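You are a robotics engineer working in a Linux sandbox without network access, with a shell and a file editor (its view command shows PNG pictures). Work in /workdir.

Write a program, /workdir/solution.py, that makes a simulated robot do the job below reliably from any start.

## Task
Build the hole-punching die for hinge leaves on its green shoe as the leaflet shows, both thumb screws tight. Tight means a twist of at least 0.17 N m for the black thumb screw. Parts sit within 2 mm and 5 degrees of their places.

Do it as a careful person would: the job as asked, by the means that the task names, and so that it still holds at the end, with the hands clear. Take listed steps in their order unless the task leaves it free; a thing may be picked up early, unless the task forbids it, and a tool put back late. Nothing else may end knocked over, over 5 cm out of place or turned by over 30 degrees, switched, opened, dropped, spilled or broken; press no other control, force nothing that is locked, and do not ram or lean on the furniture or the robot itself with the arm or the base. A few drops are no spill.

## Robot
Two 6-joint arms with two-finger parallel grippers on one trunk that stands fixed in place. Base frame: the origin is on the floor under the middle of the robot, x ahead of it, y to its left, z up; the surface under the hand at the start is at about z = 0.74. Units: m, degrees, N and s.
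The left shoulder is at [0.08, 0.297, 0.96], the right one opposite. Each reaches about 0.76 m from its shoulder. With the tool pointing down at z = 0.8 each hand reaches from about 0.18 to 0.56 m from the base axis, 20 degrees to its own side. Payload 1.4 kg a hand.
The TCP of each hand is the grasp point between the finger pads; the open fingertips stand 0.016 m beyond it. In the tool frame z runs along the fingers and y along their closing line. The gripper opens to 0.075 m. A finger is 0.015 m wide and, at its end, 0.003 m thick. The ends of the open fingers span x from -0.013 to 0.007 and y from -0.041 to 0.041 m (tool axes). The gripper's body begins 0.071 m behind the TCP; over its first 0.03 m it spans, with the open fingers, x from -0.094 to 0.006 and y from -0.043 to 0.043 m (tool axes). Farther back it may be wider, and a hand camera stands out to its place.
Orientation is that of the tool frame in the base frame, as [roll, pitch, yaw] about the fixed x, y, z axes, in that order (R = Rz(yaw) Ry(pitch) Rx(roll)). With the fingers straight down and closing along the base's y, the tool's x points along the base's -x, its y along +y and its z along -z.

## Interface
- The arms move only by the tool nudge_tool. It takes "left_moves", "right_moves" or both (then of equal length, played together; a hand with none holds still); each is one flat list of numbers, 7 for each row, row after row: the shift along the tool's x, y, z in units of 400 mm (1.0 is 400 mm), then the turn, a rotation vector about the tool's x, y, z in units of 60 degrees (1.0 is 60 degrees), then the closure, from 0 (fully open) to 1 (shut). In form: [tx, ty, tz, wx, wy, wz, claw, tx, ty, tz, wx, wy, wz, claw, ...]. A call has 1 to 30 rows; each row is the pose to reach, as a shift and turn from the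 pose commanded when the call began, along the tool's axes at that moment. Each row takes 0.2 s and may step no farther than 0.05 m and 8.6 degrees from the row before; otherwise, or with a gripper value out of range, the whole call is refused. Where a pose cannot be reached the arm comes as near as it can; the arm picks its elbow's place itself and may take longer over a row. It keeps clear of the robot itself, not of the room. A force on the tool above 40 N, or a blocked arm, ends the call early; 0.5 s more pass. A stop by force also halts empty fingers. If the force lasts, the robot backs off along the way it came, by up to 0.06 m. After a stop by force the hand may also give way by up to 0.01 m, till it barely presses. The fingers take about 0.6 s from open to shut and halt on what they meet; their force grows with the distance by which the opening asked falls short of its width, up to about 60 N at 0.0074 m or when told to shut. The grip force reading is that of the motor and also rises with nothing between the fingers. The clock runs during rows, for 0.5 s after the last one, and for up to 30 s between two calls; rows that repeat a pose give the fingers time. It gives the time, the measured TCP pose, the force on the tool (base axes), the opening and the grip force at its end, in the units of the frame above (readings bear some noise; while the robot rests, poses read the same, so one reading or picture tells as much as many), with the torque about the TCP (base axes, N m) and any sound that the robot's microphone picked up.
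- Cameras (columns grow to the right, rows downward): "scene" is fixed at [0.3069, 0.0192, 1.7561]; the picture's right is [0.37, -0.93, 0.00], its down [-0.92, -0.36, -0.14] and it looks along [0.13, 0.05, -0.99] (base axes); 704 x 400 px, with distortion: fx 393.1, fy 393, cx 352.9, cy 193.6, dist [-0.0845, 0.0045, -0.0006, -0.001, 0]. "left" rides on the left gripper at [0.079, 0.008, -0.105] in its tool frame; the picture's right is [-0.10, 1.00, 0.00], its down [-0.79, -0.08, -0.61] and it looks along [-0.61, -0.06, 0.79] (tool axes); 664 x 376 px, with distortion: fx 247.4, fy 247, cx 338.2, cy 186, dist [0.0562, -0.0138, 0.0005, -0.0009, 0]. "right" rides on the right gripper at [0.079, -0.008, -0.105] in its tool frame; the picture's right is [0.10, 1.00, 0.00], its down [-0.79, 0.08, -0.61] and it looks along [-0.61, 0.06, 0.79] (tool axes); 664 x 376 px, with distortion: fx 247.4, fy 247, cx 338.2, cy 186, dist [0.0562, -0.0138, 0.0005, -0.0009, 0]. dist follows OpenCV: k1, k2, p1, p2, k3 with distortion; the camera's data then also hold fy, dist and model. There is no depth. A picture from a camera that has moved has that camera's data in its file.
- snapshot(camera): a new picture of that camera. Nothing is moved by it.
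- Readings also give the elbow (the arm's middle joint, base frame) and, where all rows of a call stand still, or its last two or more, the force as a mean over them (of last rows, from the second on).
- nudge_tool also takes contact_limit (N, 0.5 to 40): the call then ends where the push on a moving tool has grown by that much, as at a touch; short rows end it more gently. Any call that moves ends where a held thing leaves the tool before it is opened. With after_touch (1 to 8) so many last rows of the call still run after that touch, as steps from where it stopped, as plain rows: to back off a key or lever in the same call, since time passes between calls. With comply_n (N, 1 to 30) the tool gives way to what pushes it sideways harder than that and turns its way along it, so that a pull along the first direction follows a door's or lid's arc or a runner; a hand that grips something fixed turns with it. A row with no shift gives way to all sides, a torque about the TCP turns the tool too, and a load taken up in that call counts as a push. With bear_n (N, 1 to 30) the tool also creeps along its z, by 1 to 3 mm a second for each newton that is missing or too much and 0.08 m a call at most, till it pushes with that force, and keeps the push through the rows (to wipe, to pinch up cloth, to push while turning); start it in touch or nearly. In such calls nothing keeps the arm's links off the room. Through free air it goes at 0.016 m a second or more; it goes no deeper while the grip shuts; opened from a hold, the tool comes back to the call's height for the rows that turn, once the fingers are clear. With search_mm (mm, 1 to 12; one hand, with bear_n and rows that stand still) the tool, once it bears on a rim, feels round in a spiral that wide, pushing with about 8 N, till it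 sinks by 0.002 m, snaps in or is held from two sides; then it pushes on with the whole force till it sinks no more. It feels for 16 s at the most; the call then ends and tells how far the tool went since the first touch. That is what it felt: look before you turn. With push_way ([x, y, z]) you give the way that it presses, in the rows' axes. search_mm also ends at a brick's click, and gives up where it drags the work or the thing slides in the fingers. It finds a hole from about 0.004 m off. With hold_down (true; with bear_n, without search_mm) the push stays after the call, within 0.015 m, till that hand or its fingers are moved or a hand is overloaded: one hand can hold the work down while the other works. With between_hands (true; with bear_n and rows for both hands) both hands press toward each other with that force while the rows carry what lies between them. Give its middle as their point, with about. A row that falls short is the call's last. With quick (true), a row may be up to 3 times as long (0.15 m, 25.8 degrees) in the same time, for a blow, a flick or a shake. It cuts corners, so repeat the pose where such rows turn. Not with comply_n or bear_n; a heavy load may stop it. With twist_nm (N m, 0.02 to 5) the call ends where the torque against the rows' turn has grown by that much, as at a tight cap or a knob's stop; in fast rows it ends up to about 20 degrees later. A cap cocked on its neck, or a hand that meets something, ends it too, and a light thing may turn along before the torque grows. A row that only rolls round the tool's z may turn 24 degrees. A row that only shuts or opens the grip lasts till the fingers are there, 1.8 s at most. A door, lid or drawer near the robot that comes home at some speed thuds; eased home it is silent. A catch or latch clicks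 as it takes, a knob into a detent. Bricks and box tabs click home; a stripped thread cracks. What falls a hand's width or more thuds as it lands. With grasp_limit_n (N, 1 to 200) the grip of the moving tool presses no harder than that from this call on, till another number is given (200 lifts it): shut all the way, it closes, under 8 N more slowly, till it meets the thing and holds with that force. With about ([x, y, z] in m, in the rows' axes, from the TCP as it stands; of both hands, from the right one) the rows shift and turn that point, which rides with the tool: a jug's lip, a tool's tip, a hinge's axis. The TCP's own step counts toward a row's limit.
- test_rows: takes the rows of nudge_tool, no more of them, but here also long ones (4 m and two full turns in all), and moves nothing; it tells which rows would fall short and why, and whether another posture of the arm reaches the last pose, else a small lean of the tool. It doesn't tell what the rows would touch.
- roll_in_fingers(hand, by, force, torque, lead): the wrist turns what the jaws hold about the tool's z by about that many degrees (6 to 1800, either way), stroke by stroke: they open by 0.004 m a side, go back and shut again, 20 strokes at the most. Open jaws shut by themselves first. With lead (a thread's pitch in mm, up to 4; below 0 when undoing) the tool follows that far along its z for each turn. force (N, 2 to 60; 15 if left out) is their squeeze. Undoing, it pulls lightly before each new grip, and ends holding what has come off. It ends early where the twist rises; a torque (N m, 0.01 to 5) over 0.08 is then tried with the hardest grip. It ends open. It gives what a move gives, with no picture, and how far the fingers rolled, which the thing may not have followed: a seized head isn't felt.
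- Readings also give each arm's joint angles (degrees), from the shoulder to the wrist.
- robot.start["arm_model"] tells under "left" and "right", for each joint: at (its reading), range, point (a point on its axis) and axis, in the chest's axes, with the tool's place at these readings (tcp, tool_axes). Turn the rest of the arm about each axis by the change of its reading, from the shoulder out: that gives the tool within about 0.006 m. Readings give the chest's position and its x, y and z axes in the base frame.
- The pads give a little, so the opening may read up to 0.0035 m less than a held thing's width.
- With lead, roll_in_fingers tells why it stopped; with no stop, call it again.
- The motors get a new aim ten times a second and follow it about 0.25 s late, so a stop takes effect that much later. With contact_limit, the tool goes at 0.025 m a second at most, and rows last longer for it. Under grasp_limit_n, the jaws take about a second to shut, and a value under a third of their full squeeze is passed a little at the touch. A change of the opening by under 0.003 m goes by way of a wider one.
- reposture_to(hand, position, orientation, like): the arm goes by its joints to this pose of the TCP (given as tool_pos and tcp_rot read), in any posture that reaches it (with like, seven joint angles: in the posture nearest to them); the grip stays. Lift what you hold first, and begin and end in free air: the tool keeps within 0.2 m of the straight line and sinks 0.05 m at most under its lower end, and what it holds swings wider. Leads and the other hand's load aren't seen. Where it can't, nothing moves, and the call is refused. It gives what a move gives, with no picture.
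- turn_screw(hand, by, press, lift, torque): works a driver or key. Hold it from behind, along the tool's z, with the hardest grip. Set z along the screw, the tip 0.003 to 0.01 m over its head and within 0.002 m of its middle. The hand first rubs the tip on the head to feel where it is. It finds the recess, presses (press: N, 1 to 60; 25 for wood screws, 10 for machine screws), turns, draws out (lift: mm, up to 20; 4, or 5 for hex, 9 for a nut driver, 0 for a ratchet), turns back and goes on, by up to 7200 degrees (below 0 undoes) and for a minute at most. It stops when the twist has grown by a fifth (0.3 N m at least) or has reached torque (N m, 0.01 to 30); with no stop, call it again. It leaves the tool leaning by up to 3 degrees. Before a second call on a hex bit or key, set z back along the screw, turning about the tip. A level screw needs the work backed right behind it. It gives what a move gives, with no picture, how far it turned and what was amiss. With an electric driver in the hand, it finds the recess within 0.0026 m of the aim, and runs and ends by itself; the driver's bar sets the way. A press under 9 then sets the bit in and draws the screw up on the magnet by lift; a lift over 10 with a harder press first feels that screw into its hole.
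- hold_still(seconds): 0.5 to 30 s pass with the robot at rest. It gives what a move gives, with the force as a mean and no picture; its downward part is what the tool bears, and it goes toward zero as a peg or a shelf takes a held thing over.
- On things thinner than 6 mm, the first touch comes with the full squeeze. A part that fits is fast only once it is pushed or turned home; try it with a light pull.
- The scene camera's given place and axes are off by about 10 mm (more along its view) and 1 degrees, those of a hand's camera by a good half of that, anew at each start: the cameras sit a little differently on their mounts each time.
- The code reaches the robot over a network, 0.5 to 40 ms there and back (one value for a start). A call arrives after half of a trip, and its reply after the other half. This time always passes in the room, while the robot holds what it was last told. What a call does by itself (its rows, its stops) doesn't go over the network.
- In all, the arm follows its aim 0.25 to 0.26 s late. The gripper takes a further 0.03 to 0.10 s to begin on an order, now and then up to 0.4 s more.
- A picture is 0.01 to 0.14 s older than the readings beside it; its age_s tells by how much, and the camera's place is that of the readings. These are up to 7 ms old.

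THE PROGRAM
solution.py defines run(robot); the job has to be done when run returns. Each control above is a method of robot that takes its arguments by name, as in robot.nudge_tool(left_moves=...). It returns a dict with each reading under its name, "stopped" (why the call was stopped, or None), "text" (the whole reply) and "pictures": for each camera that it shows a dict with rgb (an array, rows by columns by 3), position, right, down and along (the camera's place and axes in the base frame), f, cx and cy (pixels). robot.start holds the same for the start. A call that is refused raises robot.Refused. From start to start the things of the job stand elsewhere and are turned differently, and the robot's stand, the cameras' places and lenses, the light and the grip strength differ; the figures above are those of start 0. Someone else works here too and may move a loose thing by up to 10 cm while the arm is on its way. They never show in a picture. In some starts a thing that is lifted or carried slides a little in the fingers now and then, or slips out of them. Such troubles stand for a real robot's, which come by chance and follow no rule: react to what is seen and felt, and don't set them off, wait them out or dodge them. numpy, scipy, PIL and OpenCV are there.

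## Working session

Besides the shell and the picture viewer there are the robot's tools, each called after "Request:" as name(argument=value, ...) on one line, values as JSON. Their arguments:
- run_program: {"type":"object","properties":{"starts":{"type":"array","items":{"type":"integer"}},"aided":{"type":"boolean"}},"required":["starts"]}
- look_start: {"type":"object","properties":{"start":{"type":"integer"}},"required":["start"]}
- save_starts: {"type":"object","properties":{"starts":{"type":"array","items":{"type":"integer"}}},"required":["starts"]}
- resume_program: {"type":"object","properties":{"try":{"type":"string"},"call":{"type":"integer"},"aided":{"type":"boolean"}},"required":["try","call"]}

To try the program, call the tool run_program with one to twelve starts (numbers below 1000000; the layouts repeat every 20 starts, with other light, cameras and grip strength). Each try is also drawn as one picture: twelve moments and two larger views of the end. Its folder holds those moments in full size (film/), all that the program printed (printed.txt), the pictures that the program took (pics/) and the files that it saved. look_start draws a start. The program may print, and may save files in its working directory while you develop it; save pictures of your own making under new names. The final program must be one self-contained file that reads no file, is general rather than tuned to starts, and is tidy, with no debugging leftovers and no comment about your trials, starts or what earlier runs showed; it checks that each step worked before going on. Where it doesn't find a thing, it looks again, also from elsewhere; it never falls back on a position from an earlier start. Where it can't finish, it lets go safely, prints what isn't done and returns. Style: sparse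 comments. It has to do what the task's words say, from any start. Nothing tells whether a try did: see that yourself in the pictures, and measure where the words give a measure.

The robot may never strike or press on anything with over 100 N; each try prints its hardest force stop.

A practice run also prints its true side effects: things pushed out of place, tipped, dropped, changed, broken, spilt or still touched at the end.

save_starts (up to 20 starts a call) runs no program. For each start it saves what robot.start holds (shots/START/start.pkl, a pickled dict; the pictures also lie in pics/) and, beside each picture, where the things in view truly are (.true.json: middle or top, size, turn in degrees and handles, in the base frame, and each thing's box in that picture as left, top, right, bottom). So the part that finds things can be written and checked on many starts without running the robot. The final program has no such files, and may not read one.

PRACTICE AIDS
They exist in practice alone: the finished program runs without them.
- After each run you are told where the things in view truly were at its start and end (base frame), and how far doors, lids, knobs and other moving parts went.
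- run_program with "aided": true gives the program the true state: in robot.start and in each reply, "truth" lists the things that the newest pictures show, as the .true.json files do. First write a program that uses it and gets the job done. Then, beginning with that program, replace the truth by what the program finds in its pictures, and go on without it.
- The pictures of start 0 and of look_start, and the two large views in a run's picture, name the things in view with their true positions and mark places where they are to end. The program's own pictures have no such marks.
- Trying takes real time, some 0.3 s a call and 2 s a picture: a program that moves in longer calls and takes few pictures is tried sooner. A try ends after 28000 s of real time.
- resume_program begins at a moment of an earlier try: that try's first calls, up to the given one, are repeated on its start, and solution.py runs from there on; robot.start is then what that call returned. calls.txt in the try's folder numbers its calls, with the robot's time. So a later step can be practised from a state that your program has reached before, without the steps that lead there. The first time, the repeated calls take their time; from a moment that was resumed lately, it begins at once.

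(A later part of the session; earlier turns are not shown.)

```bash
cd /workdir; cat src/d_find.py src/e_plan.py
```

```text
# ---------------------------------------------------------------- finding things

# The two colour differences of each kind, and how far they stray.
COLOURS = {'shoe': (-33, 6, 12), 'rack': (9, 22, 9), 'tray': (9, 22, 9), 'leaflet': (-4, 0, 12), 'bush': (13, 50, 20),
           'spring': (62, 32, 25), 'top plate': (-30, -52, 20), 'die plate': (-7, -8, 8), 'punch plate': (-4, 0, 9),
           'screw': (-6, -7, 9), 'punch': (-4, 0, 15), 'dowel': (0, 6, 20), 'pillar': (0, 6, 20)}
FIXTURES = {'shoe': SHOE_TOP, 'rack': SHOE_TOP, 'tray': .758, 'leaflet': TABLE}
SPOTS = {'shoe': corners((-25, 25), (-60, 60), (0,)), 'rack': corners((-40, 25), (-60, 50), (0,)),
         'tray': corners((-100, 0, 100), (-85, 85), (-12,)), 'leaflet': corners((5,), (-30, 0, 30), (9.4,))}
RACK_DEPTH = .014


def holes_for(shape):
    """Where the foot of a part stands in each hole of the rack that takes it."""
    return [np.array([x * MM, y * MM, -RACK_DEPTH]) for x, y, r in RACK_HOLES if 0 < r * MM - shape.shaft < 1.1 * MM and shape.height > .03]


def colour_match(kind, pixels):
    red, yellow, spread = COLOURS[kind]
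    bright = pixels[..., 0] > 490 if kind == 'leaflet' else 1
    return bright * np.exp(-((pixels[..., 1] - red) ** 2 + (pixels[..., 2] - yellow) ** 2) / (2 * spread ** 2))


def colour_spots(kind):
    shape = SHAPES[kind]
    if kind in SPOTS:
        return SPOTS[kind] * MM
    if shape.round:
        return np.outer([.3, .55, .8], UP) * shape.height
    return corners((-.3, .3), (-.35, 0, .35), (1,)) * [shape.width, shape.length, shape.height]


class Search:
    """Looks for things in several views at once, leaving out what the known things explain."""

    def __init__(self, world, views, middle=(.5, 0), half=(.32, .6)):
        self.world, self.views = world, views
        self.middle, self.half = np.array(middle[:2]), np.array(half)
        self.refresh()

    def refresh(self):
        self.fields, self.masks = {}, {}
        placed = self.world.lying()
        self.relief = Relief([b for b in placed if not b.shape.round])
        for view in self.views:
            mask = view.inside(np.indices(view.size[::-1])[::-1].transpose(1, 2, 0)).astype(np.uint8)
            known = [(s, *b.pose()[:2]) for b in placed if b.kind not in FIXTURES for s in b.shape.solids]
            for solid, p, R in view.fingers + known:
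                C = (solid.points @ R.T + p - view.p) @ view.R
                if C[:, 2].min() > .01:
                    hull = cv2.convexHull(view.pixel(C).round().astype(np.int32))
                    cv2.fillConvexPoly(mask, hull, 0)
                    cv2.polylines(mask, [hull], True, 0, 3)
            for body in placed:
                if body.kind in FIXTURES:
                    lines = body.shape.lines
                    ends = (lines[:, None, :3] + lines[:, None, 3:] * [[-.5], [.5]]) @ body.R.T + body.p
                    ends = ends[((ends - view.p) @ view.R[:, 2] > .03).all(1)]
                    cv2.polylines(mask, list(view.project(ends).round().astype(np.int32)), False, 0, 2)
            self.masks[view] = mask.astype(np.float32)

    def field(self, view, blur):
        if (view, blur) not in self.fields:
            mask = self.masks[view][..., None]
            edges = cv2.GaussianBlur(view.edge_field(.6) * mask, (0, 0), blur) * np.hypot(blur, 1)
            self.fields[view, blur] = np.dstack([edges, mask])
        return self.fields[view, blur]

    def worth(self, view, P, size):
        """How much a view tells about things of this size at P."""
        C = (P - view.p) @ view.R
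        distance = norm(C, axis=-1)
        near = (abs(view.pixel(C) - view.centre) < view.size / 2 + (250 * size / distance)[..., None]).all(-1)
        return np.minimum((.25 + size) / distance, 1.3) ** 2 * (near & (C[..., 2] > .03) & (distance < .56 + size))

    def colour(self, kind, P, R):
        spots = P[:, None] + colour_spots(kind) @ R.transpose(0, 2, 1)
        total, weight = np.zeros(len(P)), np.full(len(P), .1)
        for view in self.views:
            w = self.worth(view, P, SHAPES[kind].reach)
            k = np.flatnonzero(w)
            uv = view.project(spots[k])
            seen = sample(self.masks[view], uv)[..., 0] * w[k, None]
            total[k] += (seen * colour_match(kind, sample(view.image, uv))).mean(1)
            weight[k] += seen.mean(1)
        return total / weight

    def edges(self, kind, P, R, blur):
        """How well the views bear out the outline at each of these poses."""
        shape = SHAPES[kind]
        total, weight = np.zeros(len(P)), np.full(len(P), min(.7, .15 * len(self.views)))
        floor = np.minimum(self.relief.height(P), P[:, 2] + RACK_DEPTH + 3 * MM) if shape.round else None
        for view in self.views:
            w = self.worth(view, P, shape.reach)
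            k = np.flatnonzero(w)
            if not len(k):
                continue
            lines, shown, spin = shape.sketch(apply(R[k].transpose(0, 2, 1), view.p - P[k]))
            to_camera = (view.R.T @ R[k] @ yawed(spin / DEG)).transpose(0, 2, 1).astype(np.float32)
            C = lines[..., :3] @ to_camera + ((P[k] - view.p) @ view.R).astype(np.float32)[:, None]
            step = lines[..., 3:] @ to_camera
            if shape.round:
                shown = lines[..., 2] * R[k, 2, 2, None] > (floor[k] - P[k, 2] - 2 * MM)[:, None] - 9 * (R[k, 2, 2, None] < .95)
            tx, ty = (step[..., i] - C[..., i] / C[..., 2] * step[..., 2] for i in (0, 1))
            length = np.hypot(tx, ty) + 1e-9
            field = sample(self.field(view, blur), view.pixel(C))
            seen = field[..., 2] * shown * (C[..., 2] > .02) * length
            scale = w[k] / ((length * shown).sum(1) + 1e-9)
            total[k] += scale * (seen * (field[..., 0] * (ty * ty - tx * tx) - field[..., 1] * 2 * tx * ty) / length ** 2).sum(1)
            weight[k] += scale * seen.sum(1)
        return total / weight

    def score(self, kind, P, R, blur):
        return self.edges(kind, P, R, blur) * (.4 + .6 * np.minimum(1.5 * self.colour(kind, P, R), 1))

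    def grid(self, step):
        x, y = (np.arange(m - h, m + h, step) for m, h in zip(self.middle, self.half))
        P = np.stack(np.broadcast_arrays(x[:, None], y, 0), -1).reshape(-1, 3)
        P[:, 2] = self.relief.height(P)
        return P

    def cluttered(self, step, count, heights):
        """The places on the table and the flat things over which most unexplained edges show."""
        P = self.grid(step)
        for leaflet in self.world.all('leaflet'):
            P = P[leaflet.shape.solids[0].distance((P - leaflet.p) @ leaflet.R) > 4 * MM]
        total, weight = np.zeros(len(P)), np.full(len(P), .2)
        for view in self.views:
            mask = self.masks[view]
            clutter = cv2.GaussianBlur(norm(view.edge_field(.6), axis=2) * mask, (0, 0), 4)
            w = self.worth(view, P, .02)
            k = np.flatnonzero(w)
            found = sample(np.dstack([np.sqrt(clutter), mask]), view.project(P[k, None] + np.outer(heights, UP)))
            total[k] += w[k] * found.prod(2).mean(1)
            weight[k] += w[k] * found[..., 1].mean(1)
        return P[np.argsort(-total / weight)[:count]]

    def climb(self, kind, P, R, shift, turn, blurs):
        """Improves poses by trial, shifting them and turning them about their middles."""
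        random, centre, count = self.world.random, SHAPES[kind].centre, 40
        for i, blur in enumerate(blurs):
            noise = random.normal(size=(len(P), count, 6)) * .7 ** i * (random.random((len(P), count, 6)) < .6)
            noise[:, 0] = 0
            turns = Rotation.from_rotvec((noise[..., 3:] * turn * DEG).reshape(-1, 3)).as_matrix()
            Rs = R.repeat(count, 0) @ turns
            Ps = ((P + R @ centre)[:, None] + noise[..., :3] * shift * MM).reshape(-1, 3) - Rs @ centre
            scores = self.edges(kind, Ps, Rs, blur).reshape(-1, count)
            best = scores.argmax(1) + count * np.arange(len(P))
            P, R = Ps[best], Rs[best]
        return P, R

    def best(self, kind, P, R, shift, turn, blurs, count):
        """The few best poses, after improving those that stand out among the given ones."""
        if len(P):
            colour = self.colour(kind, P, R)
            P, R = P[colour > .2], R[colour > .2]
        if not len(P):
            return []
        scores = np.concatenate([self.score(kind, P[i:i + 4000], R[i:i + 4000], blurs[0]) for i in range(0, len(P), 4000)])
        middles, chosen = P + R @ SHAPES[kind].centre, []
        while len(chosen) < count and scores.max() > .03:
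            chosen.append(scores.argmax())
            scores[norm(middles - middles[chosen[-1]], axis=1) < .014] = 0
        if not chosen:
            return []
        P, R = self.climb(kind, P[chosen], R[chosen], shift, turn, blurs)
        return sorted(zip(self.score(kind, P, R, 1), [kind] * len(P), P, R), key=lambda found: -found[0])

    def fixture(self, kind, yaws):
        P = self.grid(10 * MM) * [1, 1, 0] + FIXTURES[kind] * UP
        P = P[self.colour(kind, P, np.tile(yawed(np.mean(yaws)), (len(P), 1, 1))) > .3]
        P, R = P.repeat(len(yaws), 0), np.tile(yawed(yaws), (len(P), 1, 1))
        return self.best(kind, P, R, [5, 8, 0], [0, 0, 2], (4, 4, 4, 2, 2, 2, 1, 1), 8)

    def resting(self, kind, places, turns):
        """Poses with each of the turns and the middle over each of the places."""
        return (places[:, None] + SHAPES[kind].resting(turns)).reshape(-1, 3), np.tile(turns, (len(places), 1, 1))

    def plate(self, kind, everywhere):
        places = self.grid(8 * MM)
        places[:, 2] = self.relief.height(places, .04)
        places = places[places[:, 2] < .8]
        if not everywhere:
            places = places[abs(places[:, 2] - FIXTURES['tray']) < 2 * MM]
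        places = places[self.colour(kind, *self.resting(kind, places, EYE[None])) > .1]
        turns = yawed(np.arange(0, 180, 7.5) if everywhere else np.arange(-15, 16, 5))
        free = everywhere * np.array([4, 7])
        return self.best(kind, *self.resting(kind, places, turns), [4, 4, 4 * everywhere], [*free, 3],
                         (4, 4, 4, 2, 2, 2, 2, 1, 1, 1), 8)

    def standing(self, kind, places):
        return self.best(kind, *self.resting(kind, places, EYE[None]), [1.5, 1.5, .5], [3, 3, 0], (2, 2, 1, 1, 1), 12)

    def in_rack(self, kind):
        P = np.array([rack.point(*hole) for rack in self.world.all('rack') for hole in holes_for(SHAPES[kind])])
        P = P[(abs(P[:, :2] - self.middle) < self.half).all(1)]
        return self.best(kind, P, np.tile(EYE, (len(P), 1, 1)), [.7, .7, 0], [2, 2, 0], (2, 1, 1), 9)

    def fallen(self, kind, places):
        shape = SHAPES[kind]
        turns = yawed(np.arange(0, 180 if shape.even else 360, 15)) @ turned(1, shape.lying)
        turns = turns if shape.even else np.vstack([turns, turned(1, [180])])
        return self.best(kind, *self.resting(kind, places, turns), [2.5, 2.5, 2], [7, 7, 0], (3, 3, 2, 2, 2, 1, 1, 1), 12)

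    def adopt(self, found, wanted, least):
        """Takes the best finds into the world while their kind is wanted and nothing else explains them."""
        for score, kind, p, R in sorted(found, key=lambda f: -f[0]):
            if score > least and kind in wanted and self.is_free(kind, p, R):
                score = self.score(kind, p[None], R[None], 1)[0]
                if score > least + .06 * self.world.doubted(kind, p):
                    self.world.add(kind, p, R, 2, 2 if SHAPES[kind].round else 1).score = score
                    wanted.remove(kind)
                    self.refresh()

    def is_free(self, kind, p, R):
        middle = p + R @ SHAPES[kind].centre
        return all(solid.distance((middle - b.pose()[0]) @ b.pose()[1]) > 4 * MM
                   for b in self.world.bodies if b.kind not in FIXTURES for solid in b.shape.solids)

    def parts(self, wanted):
        """Finds what it can of the wanted kinds, and strikes those from the list."""
        for everywhere in (False, True):
            for kind in [k for k in wanted if not SHAPES[k].round and (everywhere or k != 'top plate')]:
                self.adopt(self.plate(kind, everywhere), wanted, .4)
        self.adopt([f for k in {'pillar', 'dowel'} & set(wanted) for f in self.in_rack(k)], wanted, .12)
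        for least in (.42, .2):
            places = self.cluttered(3 * MM, 9000, (.008, .018, .036))
            self.adopt([f for k in sorted(set(wanted)) if SHAPES[k].round for f in self.standing(k, places)], wanted, least)
            if wanted and (least < .4 or len(wanted) > 9):
                continue
            places = self.cluttered(5 * MM, 800, (.006,))
            self.adopt([f for k in sorted(set(wanted)) if SHAPES[k].round for f in self.fallen(k, places)], wanted, least + .05)


# ---------------------------------------------------------------- planning

def finger_points():
    """Points on the back of one finger, in its own frame."""
    points = []
    for z in (16, 12, 7, 1, -6, -14, -23, -33, -45, -58, -71):
        back, thick = np.interp(z, (-71, -10.5, 16), (-84, -30, -7)), np.interp(z, (-71, -10.5, 16), (33, 7.8, 2.8))
        points += [(x, thick, z) for x in np.linspace(back, 6, int((6 - back) / 9) + 2)] + [(back, 0, z), (6, 0, z)]
    return np.array(points) * MM


FINGER_POINTS = finger_points()
HAND_POINTS = MM * np.vstack([corners(np.linspace(-94, 8, 8), np.linspace(-45, 45, 7), (-70,)),
                              corners((-94, 8), np.linspace(-48, 48, 7), (-88, -106, -125, -150)),
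                              corners((-60, -26), (-48, 48), (-100, -150)), corners((20, 35, 50), (-14, 14), (-103,)),
                              corners((66, 83, 100), (-24, -8, 8, 24), (-95, -126)),
                              corners((-85, -44, 0, 35), (-35, 0, 35), (-175, -215))])
ARM_SPHERES = np.array([(0, 0, 0), (-10, 0, -45), (0, 0, -90), (-70, 0, -90), (85, 0, -115), (0, 0, -166), (-44, 0, -166)]) * MM
ARM_RADII = np.array([20, 40, 50, 50, 30, 45, 40, 40, 40, 40, 40]) * MM
ARM_GAP = .04
NO_WAY = 1e3


def both_fingers(opening):
    points = FINGER_POINTS + [0, opening / 2, 0]
    return np.vstack([points, points * [1, -1, 1]])


def placed(points, p, R):
    return points.astype(np.float32) @ R.swapaxes(-1, -2).astype(np.float32) + p[..., None, :].astype(np.float32)


def depth_in(relief, X, margin):
    """How far each set of points must rise to clear the things by this margin."""
    return (relief.height(X, margin) - X[..., 2]).max(-1)


def spheres(side, q, p, R):
    """Centres of spheres that cover hand, wrist and forearm."""
    hand = placed(ARM_SPHERES, p, R)
    out = yawed(-side * q[..., 0])[..., 0]
    upper, last = (np.sin(a * DEG)[..., None] * out + np.cos(a * DEG)[..., None] * UP for a in (q[..., 1], q[..., 1:4].sum(-1)))
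    elbow, wrist = np.array([.06, .3 * side, .96]) + .02 * out + .264 * upper, hand[..., -1, :] - .074 * last
    return np.concatenate([hand] + [(wrist + (elbow - wrist) * t)[..., None, :] for t in (0, .25, .5, .75)], -2)


def spheres_along(arm, path):
    poses = [forward(arm.side, q)[:2] for q in path]
    return spheres(arm.side, np.array(path), np.array([p for p, _ in poses]), np.array([R for _, R in poses]))


def gap_between(many, others):
    """For each pose of one arm, the least gap to any of the poses of the other."""
    radii = np.tile(ARM_RADII, len(others))
    return (norm(many[:, :, None] - others.reshape(-1, 3), axis=-1) - ARM_RADII[:, None] - radii).min((1, 2))


def trunk_room(centres):
    """Roughly how far wrist and camera stay from the trunk."""
    wrist, camera = centres[..., 6, :], centres[..., 4, :]
    return np.minimum(np.hypot(wrist[..., 0] - .12, np.maximum(wrist[..., 2] - .97, 0) * .6) - .125,
                      np.hypot(camera[..., 0] - .09, np.maximum(.88 - camera[..., 2], 0)) - .06)


def posture_cost(arm, p, R, lift):
    """How awkward tool poses are for an arm, which must also rise by lift."""
    q = inverse(arm.side, p, R)
    room = np.minimum(joint_room(q), joint_room(inverse(arm.side, p + lift * UP, R)))
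    q = np.nan_to_num(q)
    trunk = trunk_room(spheres(arm.side, q, p, R))
    tilt = lean(-R[..., 2])
    cost = (tilt / 35) ** 2 * (1 + (R[..., 2, 0] > 0)) + (q[..., 5] / 90) ** 2 + (np.maximum(16 - room, 0) / 6) ** 2
    cost += (np.maximum(58 - q[..., 2], 0) / 14) ** 2
    cost += np.maximum(.015 - trunk, 0) * 100 + np.maximum(-arm.side * p[..., 1], 0) * 5
    return np.where((room > 4) & (trunk > -.03), cost, NO_WAY)


class Grasps:
    """Ways to hold a part: tool poses in its frame, each of which may be spun about its z."""

    def __init__(self, p, R, cost, spins):
        self.p, self.R, self.cost, self.spins = p, R, cost, yawed(spins)

    @classmethod
    def of_kind(cls, kind):
        shape = SHAPES[kind]
        if shape.round:
            widest = shape.pieces[(shape.pieces[:, ::2] == shape.radius).all(1)][0]
            bearing_line = np.outer(np.arange(widest[1], widest[3], .5 * MM), UP)
            options = [(tool_axes(0, tilt), UP * (shape.height - depth * MM), tip, 0) for tilt in np.arange(-135, 136, 7.5)
                       for depth in (-6, -4, -2, 0, 2, 5, 8, 12) for tip in ((-1, 0, 8), (-4.5, 0, 13.5), (3.5, 0, 13.5))]
        else:
            bearing_line = corners((0,), np.arange(-80, 80, 2) * MM, np.arange(1, shape.height / MM, 2) * MM)
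            options = [(turned(1, roll) @ tool_axes(90, tilt), np.array([0, along, rise + abs(roll) * .4]) * MM,
                        (-.5 + 6.5 * np.sign(tilt), 0, 16), (along / 14) ** 2 + abs(roll) / 2)
                       for tilt in np.arange(-30, 46, 7.5) for along in range(-60, 61, 15) for rise in (2, 4) for roll in (-20, -10, 0, 10, 20)]
        R = np.array([o[0] for o in options])
        p = np.array([point - turn @ tip * MM for turn, point, tip, _ in options])
        x, _, z = np.moveaxis((bearing_line - p[:, None]) @ R / MM, -1, 0)
        inset = np.minimum(np.minimum(6 - x, 16 - z), (x + 7 + .87 * (16 - z)) * .75)
        contact = (np.clip(inset / 2 + .5, 0, 1) * (z > -12)).sum(1) * (.5 if shape.round else .25)
        cost = np.array([o[3] for o in options]) + (12 / np.maximum(contact, 1)) ** 2
        good = contact > 4.2
        return cls(p[good], R[good], cost[good], np.arange(0, 360, 10 if shape.round else 180))

    @classmethod
    def in_hand(cls, body):
        return cls((-body.p @ body.R)[None], body.R.T[None], np.zeros(1), np.arange(0, 360, 5 if body.shape.round else 180))

    def only(self, chosen):
        return Grasps(self.p[chosen], self.R[chosen], self.cost[chosen], bearing(self.spins[..., 0]))

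    def at(self, p, R):
        """Tool poses for every grasp and spin."""
        turn = (R @ self.spins)[None]
        return p + apply(turn, self.p[:, None]), turn @ self.R[:, None]


def width_of(shape):
    return 2 * shape.radius if shape.round else shape.width


class Station:
    """A pose at which a part is taken or left, with the cost of each way of holding it there."""

    def __init__(self, world, body, p, R, lift, taking):
        self.world, self.body, self.p, self.R, self.lift, self.taking = world, body, p, R, lift, taking
        others = world.lying(but=body)
        middle = p + R @ body.shape.centre
        self.near = Relief(others, middle, (.13, .17), MM)
        self.far = Relief(others, middle, (.3, .3), 3 * MM)
        for solid in body.shape.solids:
            self.far.add(solid, p, R)
        self.gaps = (7 * MM, 3 * MM) if taking else (4 * MM, 2 * MM)

    def crowding(self, p, R):
        """The cost of nearness to other things, and the gap that the fingers should leave beside the part."""
        X = placed(HAND_POINTS, p, R)
        room = -depth_in(self.far, X, 6 * MM)
        cost = np.where(room > 2 * MM, np.maximum(.015 - room, 0) * 150 + (depth_in(self.far, X, 15 * MM) > 0), NO_WAY)
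        best, gaps = np.full(len(p), NO_WAY), np.full(len(p), self.gaps[0])
        for gap, extra in zip(self.gaps, (0, 1.5)):
            k = np.flatnonzero((cost < NO_WAY) & (best > extra))
            X = placed(both_fingers(width_of(self.body.shape) + 2 * gap), p[k], R[k])
            room = -depth_in(self.near, X, MM)
            own = np.where(room > .4 * MM, extra + np.maximum(2 * MM - room, 0) * 500, NO_WAY)
            own += sum(weight * (depth_in(self.near, X, margin * MM) > 0) for margin, weight in ((2, 2), (4, 1), (8, .4)))
            gaps[k[own < best[k]]] = gap
            best[k] = np.minimum(best[k], own)
        return cost + best, gaps

    def opening(self, p, R):
        return width_of(self.body.shape) + 2 * self.crowding(p[None], R[None])[1][0]

    def costs(self, grasps):
        """Cost by arm, grasp and spin."""
        p, R = grasps.at(self.p, self.R)
        total = np.full((2, *p.shape[:2]), NO_WAY)
        level = abs(R[..., 2, 1]) < (.3 if self.body.shape.round else .6 if self.taking else .06)
        usable = level & (R[..., 2, 2] < -.35) & (self.near.height(p) < p[..., 2] + 12 * MM)
        p, R = p[usable], R[usable]
        posture = np.array([posture_cost(arm, p, R, self.lift) for arm in self.world.arms])
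        reached = posture.min(0) < NO_WAY
        posture[:, reached] += self.crowding(p[reached], R[reached])[0] + (R[reached, 2, 1] / .15) ** 2 * self.body.shape.round
        total[:, usable] = np.minimum(posture, NO_WAY)
        return total


def outer_points(arm):
    opening = max(arm.state.opening, (1 - arm.claw) * FULL_OPENING)
    points = [HAND_POINTS, both_fingers(opening)]
    if arm.held:
        shape = arm.held.shape
        points.append(np.vstack([shape.points, shape.lines[:, :3]]) @ arm.held.R.T + arm.held.p)
    return np.vstack(points)


def raised(arm, relief, p, R):
    """The lowest point above p, within reach, from which the hand and its load are free to move."""
    rise = depth_in(relief, placed(outer_points(arm), p, R), 15 * MM) + 12 * MM
    rises = np.linspace(np.clip(rise, 0, .2), 0, 12)
    reached = joint_room(inverse(arm.side, p + np.outer(rises, UP), np.tile(R, (12, 1, 1)))) > 3
    return p + UP * rises[reached.argmax()] * reached.any()


def between(corners_of_path, step=5.):
    path = []
    for a, b in zip(corners_of_path, corners_of_path[1:]):
        count = int(abs(b - a).max() / step) + 1
        path += [a + (b - a) * (k + 1) / count for k in range(count)]
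    return path


def crossing(arm, relief, start, goal):
    """Joint readings that lead over the things from one raised pose to another."""
    points, best = outer_points(arm), None
    lower = min(start[0][2], goal[0][2])
    for rise in (0, .025, .05, .08, .12, .17):
        for back in (0, .7) if rise else (0,):
            ends = []
            for p, R in (start, goal):
                up = max(lower + rise - p[2], 0)
                ends += [(p, R), (p + up * (UP - back * unit((p - arm.shoulder) * [1, 1, 0])), R)]
            if min(joint_room(inverse(arm.side, *pose)) for pose in ends[1::2]) < 3 and rise:
                continue
            turns = [arm.joints_for(*ends[k]).q for k in (0, 1, 3, 2)]
            samples = between(turns, 1.5)
            p, R = (np.array(x) for x in zip(*(arm.tool(State(q, arm.state.lag, 0, arm.weight()))[:2] for q in samples)))
            depth = depth_in(relief, placed(points, p, R), 12 * MM) + 9 * MM
            trunk = trunk_room(spheres(arm.side, np.array(samples), p, R))
            cost = np.maximum(depth, 0).sum() * 10 + np.maximum(min(trunk[0], trunk[-1], 0) - trunk, 0).sum()
            if best is None or cost < best[0]:
                best = cost, between(turns[:2]) + between(turns[1:3], 6.5) + between(turns[2:]), depth.max()
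            if cost == 0:
                return best[1]
    if best[2] > 8 * MM:
        raise Trouble('there is no free way')
    return best[1]


def in_sight(world, eye, targets, hands, ignore=()):
    """The share of the target points that nothing hides."""
    seen = np.ones(len(targets), bool)
    solids = [(solid, *b.pose()[:2]) for b in world.bodies if b not in ignore for solid in b.shape.solids]
    for solid, p, R in solids + hands:
        seen &= ~solid.hides((eye - p) @ R, (targets - p) @ R, -.3 * MM)
    return seen.mean()


def vantages(arm, relief, target, best_elevation, best_distance):
    """Tool poses from which the arm's camera sees a point past its fingers, with their costs."""
    heading, elevation, distance, aside, above = (a.ravel() for a in np.meshgrid(
        np.arange(-120, 121, 15), (25, 35, 45, 55, 70), (.15, .19, .24, .3, .36), (-35, 0, 35), (14, 27)))
    R = tool_axes(heading + aside, 52.4 + above - elevation)
    eyes = target - distance[:, None] * (yawed(heading) @ turned(1, elevation))[..., 0]
    p = eyes - R @ arm.mount[0]
    cost = posture_cost(arm, p, R, 0) * .3 + abs(distance - best_distance) * 20 + abs(aside) / 100
    cost += ((elevation - best_elevation) / 25) ** 2
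    C = apply((R @ arm.mount[1]).swapaxes(1, 2), target - eyes)
    k = np.flatnonzero((cost < 100) & (abs(C[:, 1] / C[:, 2]) < .6))
    k = k[depth_in(relief, placed(outer_points(arm), p[k], R[k]), 24 * MM) < -.02]
    centres = spheres(arm.side, inverse(arm.side, p[k], R[k]), p[k], R[k])
    free = trunk_room(centres) > .01
    return p[k][free], R[k][free], eyes[k][free], cost[k][free], centres[free]
```

```bash
cd /workdir; sed -n 1,330p src/f_job.py
```

```text
# ---------------------------------------------------------------- the job

# Kind, its places along the shoe (mm), the height of its foot there (mm), and the kind that guides it in.
STEPS = [('dowel', (46, -46), -17, 'shoe'), ('die plate', (0,), 0, 'dowel'), ('bush', (0, 26, -26), 0, 'die plate'),
         ('pillar', (72, -72), -17, 'shoe'), ('spring', (72, -72), 0, 'pillar'), ('punch plate', (0,), 46, 'pillar'),
         ('punch', (0, 26, -26), 23.3, 'punch plate'), ('top plate', (0,), 56, 'pillar'), ('screw', (46, -46), 56, 'top plate')]
# Poses of the left hand (point, heading, tilt); the right hand's are their mirror images.
PARK = ((.27, .40, .98), 10, 0)
SURVEY = [((.27, .37, .95), 5, -12), ((.46, .38, .93), 0, 0), ((.41, .20, .95), 40, 0), ((.45, .12, .93), -20, 0),
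          ((.36, .22, .95), -60, 0), ((.30, .10, .95), -20, -12)]
PATCHES = corners((.66, .27, .47), (.42, .21, 0, -.21, -.42), (TABLE,))
SEEN = .3
HOP = 10
SCREW_HOME = 51 * MM
TIGHT = .28


def mirrored(arm, pose, shift=0):
    point, heading, tilt = pose
    return (np.array(point) + shift) * [1, arm.side, 1], tool_axes(heading * arm.side, tilt)


class Place:
    """Where a part can rest: on a point of a base, to which it sinks from the top of its guides."""

    def __init__(self, base, point, turn=EYE, guides=()):
        self.base, self.point, self.turn, self.guides = base, np.array(point), turn, guides

    def home(self):
        return self.base.point(*self.point), self.base.R @ self.turn

    def tops(self):
        p = self.home()[0]
        return np.array([g.point(z=g.shape.height) if g.shape.round else g.point(*self.point[:2], g.shape.height)
                         for g in self.guides] or [p])

    def entry(self):
        tops = self.tops()
        if len(tops) == 2:
            return np.r_[tops[:, :2].mean(0), tops[:, 2].max()], yawed(wrap(bearing(tops[0] - tops[1]) - 90, 180))
        return tops[0], self.home()[1]

    def station(self, body):
        p, R = self.home()
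        return Station(body.world, body, p, R, self.entry()[0][2] - p[2] + .015, False)

    def offset(self, body):
        """Shift and yaw of a part from the entry."""
        (p, R, _), (top, turn) = body.pose(), self.entry()
        return np.r_[(p - top)[:2], wrap(bearing(R[:, 0]) - bearing(turn[:, 0]), 180) * DEG * (not body.shape.round)]


def stands_for(body):
    """Places where a part can be put down for a while: on the tray, in the rack or on a clear spot of the table."""
    world, shape = body.world, body.shape
    relief = Relief(world.lying(but=body))
    shoe, rack, tray = (world.all(kind)[0] for kind in ('shoe', 'rack', 'tray'))
    if not shape.round:
        places = [Place(tray, (x * MM, 0, 0)) for x in range(-80, 81, 20)]
        return [s for s in places if relief.height(placed(shape.lines[:, :3], *s.home()), .015).max() < tray.p[2] + 3 * MM]
    places = [Place(rack, hole, guides=[rack]) for hole in holes_for(shape)]
    places = [s for s in places if relief.height(s.home()[0], .012) < rack.p[2] + 3 * MM]
    turns = [EYE] if shape.even and shape.radius > shape.height / 5 else []
    if lean(body.pose()[1][:, 2]) > 30 or body.holder:
        turns += list(yawed(np.arange(0, 180 if shape.even else 360, 45)) @ turned(1, shape.lying))
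    spots = corners(np.arange(.26, .6, .02), np.arange(-.4, .41, .02), (TABLE,))
    spots = spots[relief.height(spots, shape.reach + .025) < TABLE + MM]
    for _ in range(4):
        if len(spots):
            spot = spots[np.hypot(spots[:, 0] - .4, abs(spots[:, 1]) - .18).argmin()]
            spots = spots[norm(spots - spot, axis=1) > .11]
            places += [Place(shoe, (spot + shape.resting(R) - shoe.p) @ shoe.R, R) for R in turns]
    return places


class Hunt:
    """Guesses at how far a hole lies from where it is seen (shift and yaw). Each miss rules some of them out."""

    def __init__(self, random, span):
        self.span = span
        self.guesses = random.normal(size=(300, 3)) * [.7 * MM, .7 * MM, .4 * DEG * (span > 0)]
        self.weights = np.ones(300)
        self.aim = np.zeros(3)

    def distance(self, a, b):
        d = abs(a - b)
        return np.hypot(d[..., 0] + self.span * d[..., 2], d[..., 1])

    def chance(self, offset):
        return np.exp(-(self.distance(offset[..., None, :], self.guesses) / MM) ** 3)

    def missed(self, offset):
        self.weights *= 1 - .8 * self.chance(offset)
        self.aim = self.guesses[(self.chance(self.guesses) @ self.weights).argmax()]


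def carrying(body, p, R, like):
    """The tool pose near the orientation like that brings the held body to a pose."""
    if body.shape.round:
        turn = rot(swing(like @ body.R[:, 2], R[:, 2])) @ like
    else:
        turn = R @ yawed(180 * ((like @ body.R)[:, 1] @ R[:, 1] < 0)) @ body.R.T
    return p - turn @ body.p, turn


class Job:
    def __init__(self, robot):
        self.robot, self.world = robot, World()
        self.arms = [Arm(robot, self.world, name) for name in ('left', 'right')]
        self.grasps = {kind: Grasps.of_kind(kind) for kind, *_ in STEPS}
        self.shoe = None
        self.traces = []
        self.setbacks, self.patience = 0, 40

    def other(self, arm):
        return self.arms[arm is self.arms[0]]

    # Going about

    def relief(self, floor=.04):
        return Relief(self.world.lying(), floor=TABLE + floor)

    def regain(self, arm):
        """Lifts an arm whose commanded pose is not known, and gives it a known one."""
        if arm.adrift:
            p, R, _ = arm.tool()
            top = raised(arm, self.relief(), p, R)
            if top[2] > p[2] + .005:
                arm.follow(arm.line((top, R, .015)), 0)
            arm.reposture(arm.rest(arm.state.q))

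    def route(self, arm, p, R):
        relief, (p0, R0, _) = self.relief(), arm.tool()
        start, goal = (raised(arm, relief, p0, R0), R0), (raised(arm, relief, p, R), R)
        return arm.line((*start, .02)) + crossing(arm, relief, start, goal) + arm.line((p, R, .02), state=arm.joints_for(*goal))

    def gap(self, arm, path):
        other = self.other(arm)
        return gap_between(spheres_along(arm, path), spheres_along(other, [other.state.q])).min()

    def travel(self, arm, p, R, onward=()):
        """Takes a hand over the things to a pose, with the other arm out of its way there and onward."""
        self.regain(arm)
        path = self.route(arm, p, R)
        if self.gap(arm, path + list(onward)) < ARM_GAP:
            self.park(self.other(arm))
        arm.follow(path, 2)

    def park(self, arm):
        self.regain(arm)
        arm.follow(self.route(arm, *mirrored(arm, PARK)), 0)

    def rise(self, arm):
        p, R, _ = arm.tool()
        arm.follow(arm.line((raised(arm, self.relief(), p, R), R, .012)), 2)

    def lower(self, arm, p, R):
        """Brings a hand straight down to a pose, anew while it ends too far off."""
        trim = np.zeros(6)
        for _ in range(4):
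            trim = trim + .7 * arm.follow(arm.approach(p, R), 2, trim).clip(-.6, .6)
            miss = arm.tool()[0] - p
            dev('print', '   lower', miss / MM)  # DEV
            if norm(miss[:2]) < 2 * MM and -2 * MM < miss[2] < 1.2 * MM:
                return

    # Seeing

    def look(self, arms, focus=None):
        """Takes in a picture from each of these hands. Returns the best share seen of the focus, which is fitted last."""
        views = [arm.look() for arm in arms]
        for view in views:
            self.world.fit([view], [b for b in self.world.bodies if b is not focus])
        if focus:
            self.world.fit(views, [focus])
        dev('views', views, focus)  # DEV
        return max(view.shares.get(focus, 0) for view in views)

    def sweep(self, shift):
        """Pictures of the whole table from both hands."""
        views = []
        for arm in self.arms:
            own = []
            for pose in SURVEY:
                arm.follow(between([arm.state.q, arm.joints_for(*mirrored(arm, pose, shift)).q], 6.5), 2)
                own.append(arm.look())
            arm.follow(between([arm.state.q, arm.joints_for(*mirrored(arm, PARK)).q], 6.5), 0)
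            arm.calibrate_mount(own)
            views += own
        return sorted(views, key=lambda view: -colour_match('shoe', view.image[:int(view.gripper_row):4, ::4]).sum())

    def survey(self):
        for arm in self.arms:
            arm.reposture(arm.joints_for(*mirrored(arm, PARK)).q)
        for shift in ((0, 0, 0), (-.03, .04, .03), (-.01, -.03, .05)):
            views = self.sweep(np.array(shift))
            if self.find_fixture('shoe', views, np.arange(-30, 31, 6)):
                yaw = bearing(self.world.all('shoe')[0].R[:, 0])
                if all([self.find_fixture(kind, views, yaws) for kind, yaws in
                        (('rack', [yaw]), ('tray', [yaw]), ('leaflet', np.arange(-28, 29, 4)))]):
                    break
        else:
            raise Trouble('the shoe, the rack, the tray and the leaflet are not all to be seen')
        self.shoe = self.world.all('shoe')[0]
        self.find_parts(Search(self.world, views))
        self.seek()

    def find_fixture(self, kind, views, yaws):
        """The shoe, which sets the frame, is first sought in single views, as the arms' errors are not yet known."""
        first = kind == 'shoe'
        for chosen in [[view] for view in views[:3]] if first else [views]:
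            found = [] if self.world.all(kind) else Search(self.world, chosen).fixture(kind, yaws)
            dev('print', kind, [f[0] for f in found[:2]])  # DEV
            if found and found[0][0] > .15:
                self.world.add(kind, *found[0][2:], *(([25, 25, .01], [.01, .01, 3]) if first else ([2, 2, .3], .3)))
                self.refit(views)
        return bool(self.world.all(kind))

    def refit(self, views):
        for view in views:
            view.arm.wander(np.full(6, 10.))
            self.world.fit([view], self.world.bodies)
        for arm in self.arms:
            arm.wander(np.full(6, 10.))

    def missing(self):
        return [kind for kind, places, *_ in STEPS for _ in places[len(self.world.all(kind)):]]

    def find_parts(self, search):
        """Adds the missing parts that a search finds. A faint find is left for a closer look."""
        known = len(self.world.bodies)
        search.parts(self.missing())
        if len(self.world.bodies) > known:
            self.refit(search.views)
        for body in self.world.bodies[known:]:
            share = max(view.shares.get(body, 0) for view in search.views)
            dev('print', ' found', body, body.score, sorted(view.shares.get(body, 0) for view in search.views)[-3:])  # DEV
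            if share > .48:
                self.settle(body)
            elif (share > SEEN or len(search.views) > 4) and not self.world.doubted(body.kind, body.p):
                self.lose(body)
            else:
                self.world.doubt(body)
        dev('views', search.views, None)  # DEV

    def seek(self, kind=None):
        """Looks from nearby for the missing parts, or for one of a kind: where any was lost, then all over the table."""
        patches = list(PATCHES)
        for _ in range(2 * len(PATCHES)):
            if not any(kind in (k, None) for k in self.missing()) or not (self.traces or patches):
                break
            middle, count = (self.traces.pop(0), 4) if self.traces else (patches.pop(0), 2)
            dev('print', 'SEEK', self.missing(), middle)  # DEV
            views = self.peer(middle, count)
            self.refit(views)
            self.find_parts(Search(self.world, views, middle, (.14, .15)))
        self.traces.clear()

    def peer(self, target, count):
        """Pictures of a patch from several sides."""
        options = [(arm, *option) for arm in self.arms for option in zip(*vantages(arm, self.relief(.08), target, 55, .26)[:4])]
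        ways = np.array([unit(eye - target) for *_, eye, _ in options])
        cost = np.array([cost + 2 * (1 - in_sight(self.world, eye, target[None] + .02 * UP, [])) if cost < 5 else cost + 2
                         for *_, eye, cost in options])
        views = []
        for _ in range(min(3 * count, len(options))):
            k = cost.argmin()
            arm, p, R = options[k][:3]
            cost += 4 * np.exp(8 * (ways @ ways[k] - 1))
            if len(views) < count and arm.allows([arm.joints_for(p, R).q]):
                self.travel(arm, p, R)
                views.append(arm.look())
        return views

    def settle(self, body):
        """Takes in that a round part stands in the rack, or stands or lies on what is under it."""
        shape = body.shape
        if not shape.round:
            return
        for rack in self.world.all('rack'):
            for hole in holes_for(shape):
                if lean(body.R[:, 2]) < 20 and norm((rack.point(*hole) - body.p) * [1, 1, .5]) < 5 * MM:
                    body.loosen([.5, .5, 3], .5)
                    return body.tie(rack, hole, [.8, .8, .2], 4)
        middle = body.point(*shape.centre)
        floor = Relief([b for b in self.world.lying() if not b.shape.round], middle, (.02, .02), MM).height(middle)
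        for angle in (0, shape.lying, 180):
            height = floor + (turned(1, angle) @ shape.centre + shape.resting(turned(1, angle)))[2]
            if abs(lean(body.R[:, 2]) - angle) < 9 and abs(middle[2] - height) < 4 * MM:
                body.loosen([.5, .5, 2], 2)
                body.rest_at(height, angle)

    def watch(self, worker, targets, path):
        """Brings the other hand to where its camera sees the work from the side. Tells whether there is such a place."""
        arm, target = self.other(worker), targets.mean(0)
        self.regain(arm)
        p, R, eyes, cost, centres = vantages(arm, self.relief(), target, 30, .15)
        own, now = worker.camera()[0] - target, arm.camera()
        across = lambda eye: 3 * (unit(eye - target) @ unit(own)) ** 2
        hands = worker.solids(State(path[-1], worker.state.lag, worker.state.opening, np.zeros(3)))
        sight = lambda eye: in_sight(self.world, eye, targets, hands, [worker.held])
        C = (target - now[0]) @ now[1]
        if (norm(C) < .27 and abs(C[0]) < .8 * C[2] and -.6 < C[1] / C[2] < 0 and across(now[0]) < 1.3
                and self.gap(worker, path) > ARM_GAP and sight(now[0]) > .6 and not self.setbacks):
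            return True
        cost = self.shaken(cost + across(eyes) + NO_WAY * (gap_between(centres, spheres_along(worker, path)) < ARM_GAP + .01))
        best = [k for k in np.argsort(cost)[:30] if cost[k] < NO_WAY]
        for k in sorted(best, key=lambda k: cost[k] + 6 * (1 - sight(eyes[k])))[:6]:
            try:
                route = self.route(arm, p[k], R[k])
            except Trouble:
                continue
            if self.gap(arm, route) > ARM_GAP and arm.allows(route[-1:]):
                arm.follow(route, 2)
                return True
        return False

    # Taking

    def take(self, body, arm, grasp):
        """Picks up a part with the tool at the given pose in the part's frame."""
        pose = lambda: (body.point(*grasp[0]), body.R @ grasp[1])
        p, R = pose()
        opening = Station(self.world, body, body.p, body.R, 0, True).opening(p, R)
        arm.set_opening(opening)
        self.travel(arm, raised(arm, self.relief(), p, R), R, [arm.joints_for(p, R).q])
        body.loosen([1.5, 1.5, .1], [.1, .1, 1])
        if self.look([arm], body) < SEEN:
```

```bash
cd /workdir; sed -n 330,670p src/f_job.py
```

```text
        if self.look([arm], body) < SEEN:
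            raise self.lose(body)
        self.lower(arm, *pose())
        self.look([arm], body)
        arm.grip(0)
        dev('print', '   grip', arm.state.opening / MM)  # DEV
        if not arm.spans(body):
            arm.grip(max(opening, arm.state.opening + 6 * MM))
            self.rise(arm)
            raise self.lose(body)
        body.pass_to(arm)
        arm.held = body
        body.centre_in_hand()

    def lose(self, body):
        self.traces.append(body.point(*body.shape.centre) * [1, 1, 0] + (TABLE + .01) * UP)
        self.world.doubt(body)
        return Trouble(f'the {body.kind} is not where it should be')

    def check_load(self, arm):
        body = arm.held
        if not arm.spans(body):
            body.pass_to(None)
            arm.held = None
            raise self.lose(body)

    # Putting

    def sight_load(self, arm, eyes, shift, turn):
        """Finds how the part lies in the fingers, allowing for more and more of a slide."""
        self.check_load(arm)
        for scale in (1, 3):
            arm.held.loosen([shift * scale, .1, shift * scale], [.2, turn * scale, .2])
            if self.look(eyes, arm.held) > SEEN + .1:
                return

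    def put(self, arm, place):
        """Sets the held part into a place and lets go. Returns the hands that see it."""
        body = arm.held
        for _ in range(2):
            like = self.attitude(arm, place)
            top, turn = place.entry()
            hover = carrying(body, top + .015 * UP, turn, like)
            onward = [arm.joints_for(*pose).q for pose in (hover, carrying(body, *place.home(), like))]
            self.travel(arm, *hover, onward)
            ring = circle(0, 0, 0, .008, 6)[:, :3] + 2 * MM * UP
            eyes = [arm] + [self.other(arm)] * self.watch(arm, (place.tops()[:, None] + ring).reshape(-1, 3), onward[::-1])
            self.sight_load(arm, eyes, 2, 4)
            p, R = carrying(body, *place.home(), like)
            if norm(p - arm.tool(State(onward[1], arm.state.lag, 0, arm.weight()))[0]) < 5 * MM:
                break
        if place.guides:
            self.insert(arm, place, like, eyes)
        else:
            arm.bear(arm.approach(*carrying(body, top - 2.5 * MM * UP, turn, like)))
            arm.ease()
        self.check_load(arm)
        self.let_go(arm)
        return eyes

    def insert(self, arm, place, like, eyes):
        """Lowers the held part onto its guides again and again till it goes in, and pushes it home."""
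        body, tops = arm.held, place.tops()
        hunt, trim = Hunt(self.world.random, norm(tops[0] - tops[-1]) / 2), np.zeros(3)
        for _ in range(16):
            (top, turn), aim = place.entry(), hunt.aim + trim
            pose = lambda p, up: carrying(body, p + aim * [1, 1, 0] + up * UP, rot(aim * UP) @ turn, like)
            depth = lambda: top[2] - body.point()[2]
            arm.bear(arm.approach(*pose(top, -2.5 * MM)))
            landed = place.offset(body)
            dev('print', '   landed', landed / [MM, MM, DEG], depth() / MM, 'aim', hunt.aim / [MM, MM, DEG])  # DEV
            trim += .7 * (hunt.aim - landed)
            if depth() < 3.5 * MM and hunt.distance(landed, hunt.aim) > 1.8 * MM:
                continue
            arm.press(4 if body.shape.round else 2.5)
            dev('print', '   pressed', place.offset(body) / [MM, MM, DEG], depth() / MM, arm.felt)  # DEV
            if depth() > 3.5 * MM:
                home = place.home()[0]
                arm.bear(arm.line((*pose(home, -3 * MM), 5 * MM)), 1.5)
                arm.press(7)
                dev('print', '   pushed', (body.point() - home) / MM, arm.felt)  # DEV
                if depth() > max(.75 * (top - home)[2], (top - home)[2] - 4 * MM):
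                    return arm.ease()
            arm.ease()
            self.sight_load(arm, eyes, .5, 1.5)
            dev('print', '   seen', place.offset(body) / [MM, MM, DEG], depth() / MM)  # DEV
            hunt.missed(place.offset(body))
        self.rise(arm)
        raise Trouble(f'the {body.kind} does not go in')

    def let_go(self, arm):
        body = arm.held
        opening = Station(self.world, body, *body.pose()[:2], 0, False).opening(*arm.tool()[:2])
        body.pass_to(None)
        arm.held = None
        arm.grip(opening)
        self.rise(arm)

    def seat(self, arm, place):
        body = arm.held
        eyes = self.put(arm, place)
        if not body.shape.round and body.R[:, 1] @ self.shoe.R[:, 1] < 0:
            body.R = body.R @ yawed(180)
        body.loosen(4, 4)
        body.tie(place.base, place.point, [.7, .7, 2], 1.5)
        share = self.look(eyes, body)
        miss = body.p - place.home()[0]
        dev('print', '   left at', miss / MM, lean(body.R[:, 2]))  # DEV
        if share < SEEN:
            raise self.lose(body)
        if norm(miss[:2]) > 3 * MM or miss[2] > 2 * MM:
            raise Trouble(f'the {body.kind} is not home')
        body.tie(place.base, place.point, [.7, .7, .3], 1)
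        body.seat = place

    def put_down(self, arm, place):
        body = arm.held
        eyes = self.put(arm, place)
        body.loosen(2, 3)
        if self.look(eyes, body) < SEEN:
            raise self.lose(body)
        self.settle(body)

    # Tightening

    def swing_about(self, screw):
        """The hand, its grasp of a screw, and the spins through which it can turn it clockwise."""
        grasps, home = self.grasps['screw'], self.shoe.point(*screw.seat.point[:2], SCREW_HOME)
        cost = self.shaken(Station(self.world, screw, home, EYE, .02, True).costs(grasps)) + grasps.cost[:, None]
        options = []
        for span in (12, 9, 6, 3):
            worst = np.max([np.roll(cost, -k, 2) for k in range(span + 1)], 0)
            options += [(worst.flat[k] + 60 / span, span, *np.unravel_index(k, worst.shape)) for k in np.argsort(worst, None)[:5]]
        for cost, span, a, i, j in sorted(options):
            arm, spins = self.arms[a], np.linspace(j + span, j, 2 * span + 1) * 10
            grasp = [(turn @ grasps.p[i], turn @ grasps.R[i]) for turn in yawed(spins)]
            self.regain(arm)
            if cost < NO_WAY and arm.allows([arm.joints_for(home + p, R).q for p, R in grasp[::span]]):
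                dev('print', 'SWING', a, cost, span, lean(-grasps.R[i][:, 2]))  # DEV
                return arm, grasp
        raise Trouble('the hands find no way to turn the screw')

    def tighten(self, screw):
        """Turns a screw stroke by stroke till the fingers slip on it at a twist that is high enough."""
        arm, grasp = self.swing_about(screw)
        poses = lambda: [(screw.p + p, R, .05) for p, R in grasp]
        opening, (p, R, _) = width_of(screw.shape) + 14 * MM, poses()[0]
        arm.set_opening(opening)
        self.travel(arm, p + .02 * UP, R, arm.line(*poses())[::4])
        self.sight_screw(arm, screw)
        self.lower(arm, *poses()[0][:2])
        arm.bear(arm.line(*poses()[1:]))
        idle, twists = arm.twist, []
        for _ in range(480 // len(grasp)):
            arm.follow(arm.line(*poses()[::-1]), 2)
            self.sight_screw(arm, screw)
            arm.grip(0, min(32 + 10 * sum(t > .4 * TIGHT for t in twists[:-1]), 60))
            if not arm.spans(screw):
                arm.grip(opening)
                raise Trouble('the fingers missed the screw')
            arm.bear(arm.line(*poses()[1:]), 3)
            twists.append(arm.twist - idle)
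            dev('print', '   stroke', (screw.p - self.shoe.p) @ self.shoe.R / MM, twists[-1], arm.felt)  # DEV
            arm.ease()
            arm.grip(opening)
            if len(twists) > 1 and min(twists[-2:]) > TIGHT:
                break
        self.rise(arm)
        self.sight_screw(arm, screw)
        screw.tight = min(twists[-2:]) > TIGHT and screw.p[2] - self.shoe.p[2] < SCREW_HOME + 2 * MM
        if not screw.tight:
            raise Trouble('the screw does not come tight')

    def sight_screw(self, arm, screw):
        screw.loosen([.2, .2, .6], .2)
        if self.look([arm], screw) < SEEN:
            raise self.lose(screw)

    # Planning

    def shaken(self, cost):
        """After setbacks, chance has a say, so that another way is tried."""
        return cost + self.world.random.random(cost.shape) * min(self.setbacks, 3) * 1.5

    def attitude(self, arm, place):
        """The best orientation of the tool for leaving the held part at a place."""
        grasps = Grasps.in_hand(arm.held)
        cost = self.shaken(place.station(arm.held).costs(grasps)[self.arms.index(arm), 0])
        p, R = (x[0] for x in grasps.at(*place.home()))
        for k in np.argsort(cost)[:12]:
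            if cost[k] < NO_WAY and arm.allows([arm.joints_for(p[k], R[k]).q]):
                return R[k]
        raise Trouble(f'the hand finds no way to put the {arm.held.kind} down')

    def leaving(self, body, place, grasps):
        """Cost by arm and grasp of leaving a part at a place."""
        return place.station(body).costs(grasps).min(2) + grasps.cost

    def ways_on(self, body, seat):
        """Each stand with the cost by arm and grasp of leaving the part there, and of what then remains to do."""
        grasps = self.grasps[body.kind]
        onward = self.leaving(body, seat, grasps) if seat else 0
        ways = [(stand, self.leaving(body, stand, grasps)) for stand in stands_for(body)]
        return [(stand, cost, (cost + onward).min() + HOP) for stand, cost in ways]

    def fetch(self, bodies, seat):
        """Takes up the part that is easiest to bring to the seat, by way of a stand if need be. Returns the hand or None."""
        grasps = self.grasps[bodies[0].kind]
        taking = np.array([Station(self.world, body, body.p, body.R, .03, True).costs(grasps) for body in bodies])
        onward = np.array([self.leaving(body, seat, grasps) if seat else np.full(taking.shape[1:3], NO_WAY) for body in bodies])
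        cost = taking + onward[..., None]
        for k, body in enumerate(bodies):
            if taking[k].min() + HOP + 6 < min(cost.min(), NO_WAY):
                for _, there, remaining in self.ways_on(body, seat):
                    cost[k] = np.minimum(cost[k], taking[k] + there[..., None] + remaining)
        cost += self.shaken(np.zeros((len(bodies), 2, 1, cost.shape[3]))) + self.shaken(np.zeros((cost.shape[2], 1))) / 2
        for _ in range(30):
            k, a, i, j = np.unravel_index(cost.argmin(), cost.shape)
            if cost.min() >= NO_WAY:
                break
            body, arm, grasp = bodies[k], self.arms[a], (grasps.spins[j] @ grasps.p[i], grasps.spins[j] @ grasps.R[i])
            self.regain(arm)
            if arm.allows([arm.joints_for(body.point(*grasp[0]), body.R @ grasp[1]).q]):
                dev('print', 'TAKE', body, 'arm', a, 'cost', cost.min(), taking[k, a, i, j], 'tilt', lean(-(body.R @ grasp[1])[:, 2]))  # DEV
                self.take(body, arm, grasp)
                return arm
            cost[k, a, abs(grasps.R - grasps.R[i]).max((1, 2)) < .01, j] = NO_WAY
        return None

    def deliver(self, arm, seat):
        """Brings the held part to the seat, or to a stand from which that is easier."""
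        body, grasps, a = arm.held, Grasps.in_hand(arm.held), self.arms.index(arm)
        best = self.leaving(body, seat, grasps)[a, 0] + 4 * self.setbacks if seat else NO_WAY, seat
        if best[0] > HOP + 6:
            for stand, _, remaining in self.ways_on(body, seat):
                if remaining < best[0]:
                    best = min(best, (self.leaving(body, stand, grasps)[a, 0] + remaining, stand), key=lambda way: way[0])
        dev('print', ' PUT cost', best[0], best[1] is seat or best[1].home()[0], body)  # DEV
        if best[0] >= NO_WAY:
            raise Trouble(f'there is no place for the {body.kind} in the hand')
        (self.seat if best[1] is seat else self.put_down)(arm, best[1])

    def loose(self, kind=None):
        return [b for b in self.world.lying() if kind in (b.kind, None) and b.kind not in FIXTURES and not b.seat]

    def clear(self, bodies):
        """Moves aside what hems in these parts or, if there are none, the plate that may cover one."""
        if bodies:
            gap = lambda other: min(solid.distance((b.point(*b.shape.centre) - other.p) @ other.R) for b in bodies for solid in other.shape.solids)
            hindering = sorted([b for b in self.loose() if b not in bodies and gap(b) < .05], key=gap)
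        else:
            hindering = [b for b in self.loose() if not b.shape.round and lean(b.R[:, 2]) > 1]
        for body in hindering:
            spot = body.p.copy()
            arm = self.fetch([body], None)
            if arm:
                self.traces.append(spot)
                return self.deliver(arm, None)
        raise Trouble('it cannot be reached' if bodies else 'it is not to be seen')

    def advance(self):
        """Does the next move of the job."""
        if not self.open_seats():
            return self.tighten(next(b for b in self.world.all('screw') if not b.tight))
        kind, y, height, guide = self.open_seats()[0]
        guides = [g for g in self.world.all(guide) if not (SHAPES[kind].round and g.shape.round) or g.seat.point[1] == y * MM]
        seat = Place(self.shoe, np.array([0, y, height]) * MM, guides=guides)
        for arm in self.arms:
            if arm.held:
                self.check_load(arm)
                self.regain(arm)
                return self.deliver(arm, seat if arm.held.kind == kind else None)
        if self.traces or not self.loose(kind):
            self.seek(kind)
        bodies = self.loose(kind)
        in_the_way = [b for b in bodies if b.point(*b.shape.centre)[2] > SHOE_TOP and (abs(b.p - self.shoe.p)[:2] < [.04, .098]).all()]
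        if not bodies or not self.fetch(in_the_way or bodies, seat):
            self.clear(in_the_way or bodies)

    def open_seats(self):
        """The kinds, heights, guides and places of the parts that are not yet in, in the leaflet's order."""
        filled = {(b.kind, round(b.seat.point[1] / MM)) for b in self.world.bodies if b.seat}
        return [(kind, y, height, guide) for kind, places, height, guide in STEPS for y in places if (kind, y) not in filled]

    def undone(self):
        slack = [f'tightening the screw at {b.seat.point[1] / MM:.0f} mm' for b in self.world.all('screw') if b.seat and not b.tight]
        return [f'the {kind} at {y} mm' for kind, y, *_ in self.open_seats()] + slack

    def build(self):
        self.survey()
        dev('checkpoint', self, 'survey')  # DEV
        while self.undone():
            before, self.setbacks = self.undone(), 0
            for _ in range(24):
                try:
                    self.advance()
                except (Trouble, self.robot.Refused) as trouble:
                    dev('print', 'TROUBLE', trouble)  # DEV
                    self.setbacks += 1
                    self.patience -= 1
                    if self.setbacks > 9 or not self.patience:
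                        raise Trouble(str(trouble))
                if self.undone() != before:
                    dev('checkpoint', self, before[0][4:].replace('tening the ', ''))  # DEV
                    break
            else:
                raise Trouble('moving it about does not help')

    def retire(self):
        """Puts down what is still held, and takes the hands away."""
        for arm in self.arms:
            for step in (lambda: arm.held and self.deliver(arm, None), lambda: arm.held and self.drop_off(arm), lambda: self.park(arm)):
                try:
                    step()
                except (Trouble, self.robot.Refused) as trouble:
                    print(f'The {arm.name} hand: {trouble}.')

    def drop_off(self, arm):
        """Lowers the held part onto whatever lies under it."""
        self.regain(arm)
        p, R, _ = arm.tool()
        arm.bear(arm.line((p + depth_in(self.relief(0), placed(outer_points(arm), p, R), 0) * UP, R, .01)))
        self.let_go(arm)


def run(robot):
    job = Job(robot)
    try:
        job.build()
        print('The die is built and both screws are tight.')
    except (Trouble, robot.Refused) as trouble:
        print(f'Stopped: {trouble}. Not done: {", ".join(job.undone())}.')
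    job.retire()
```

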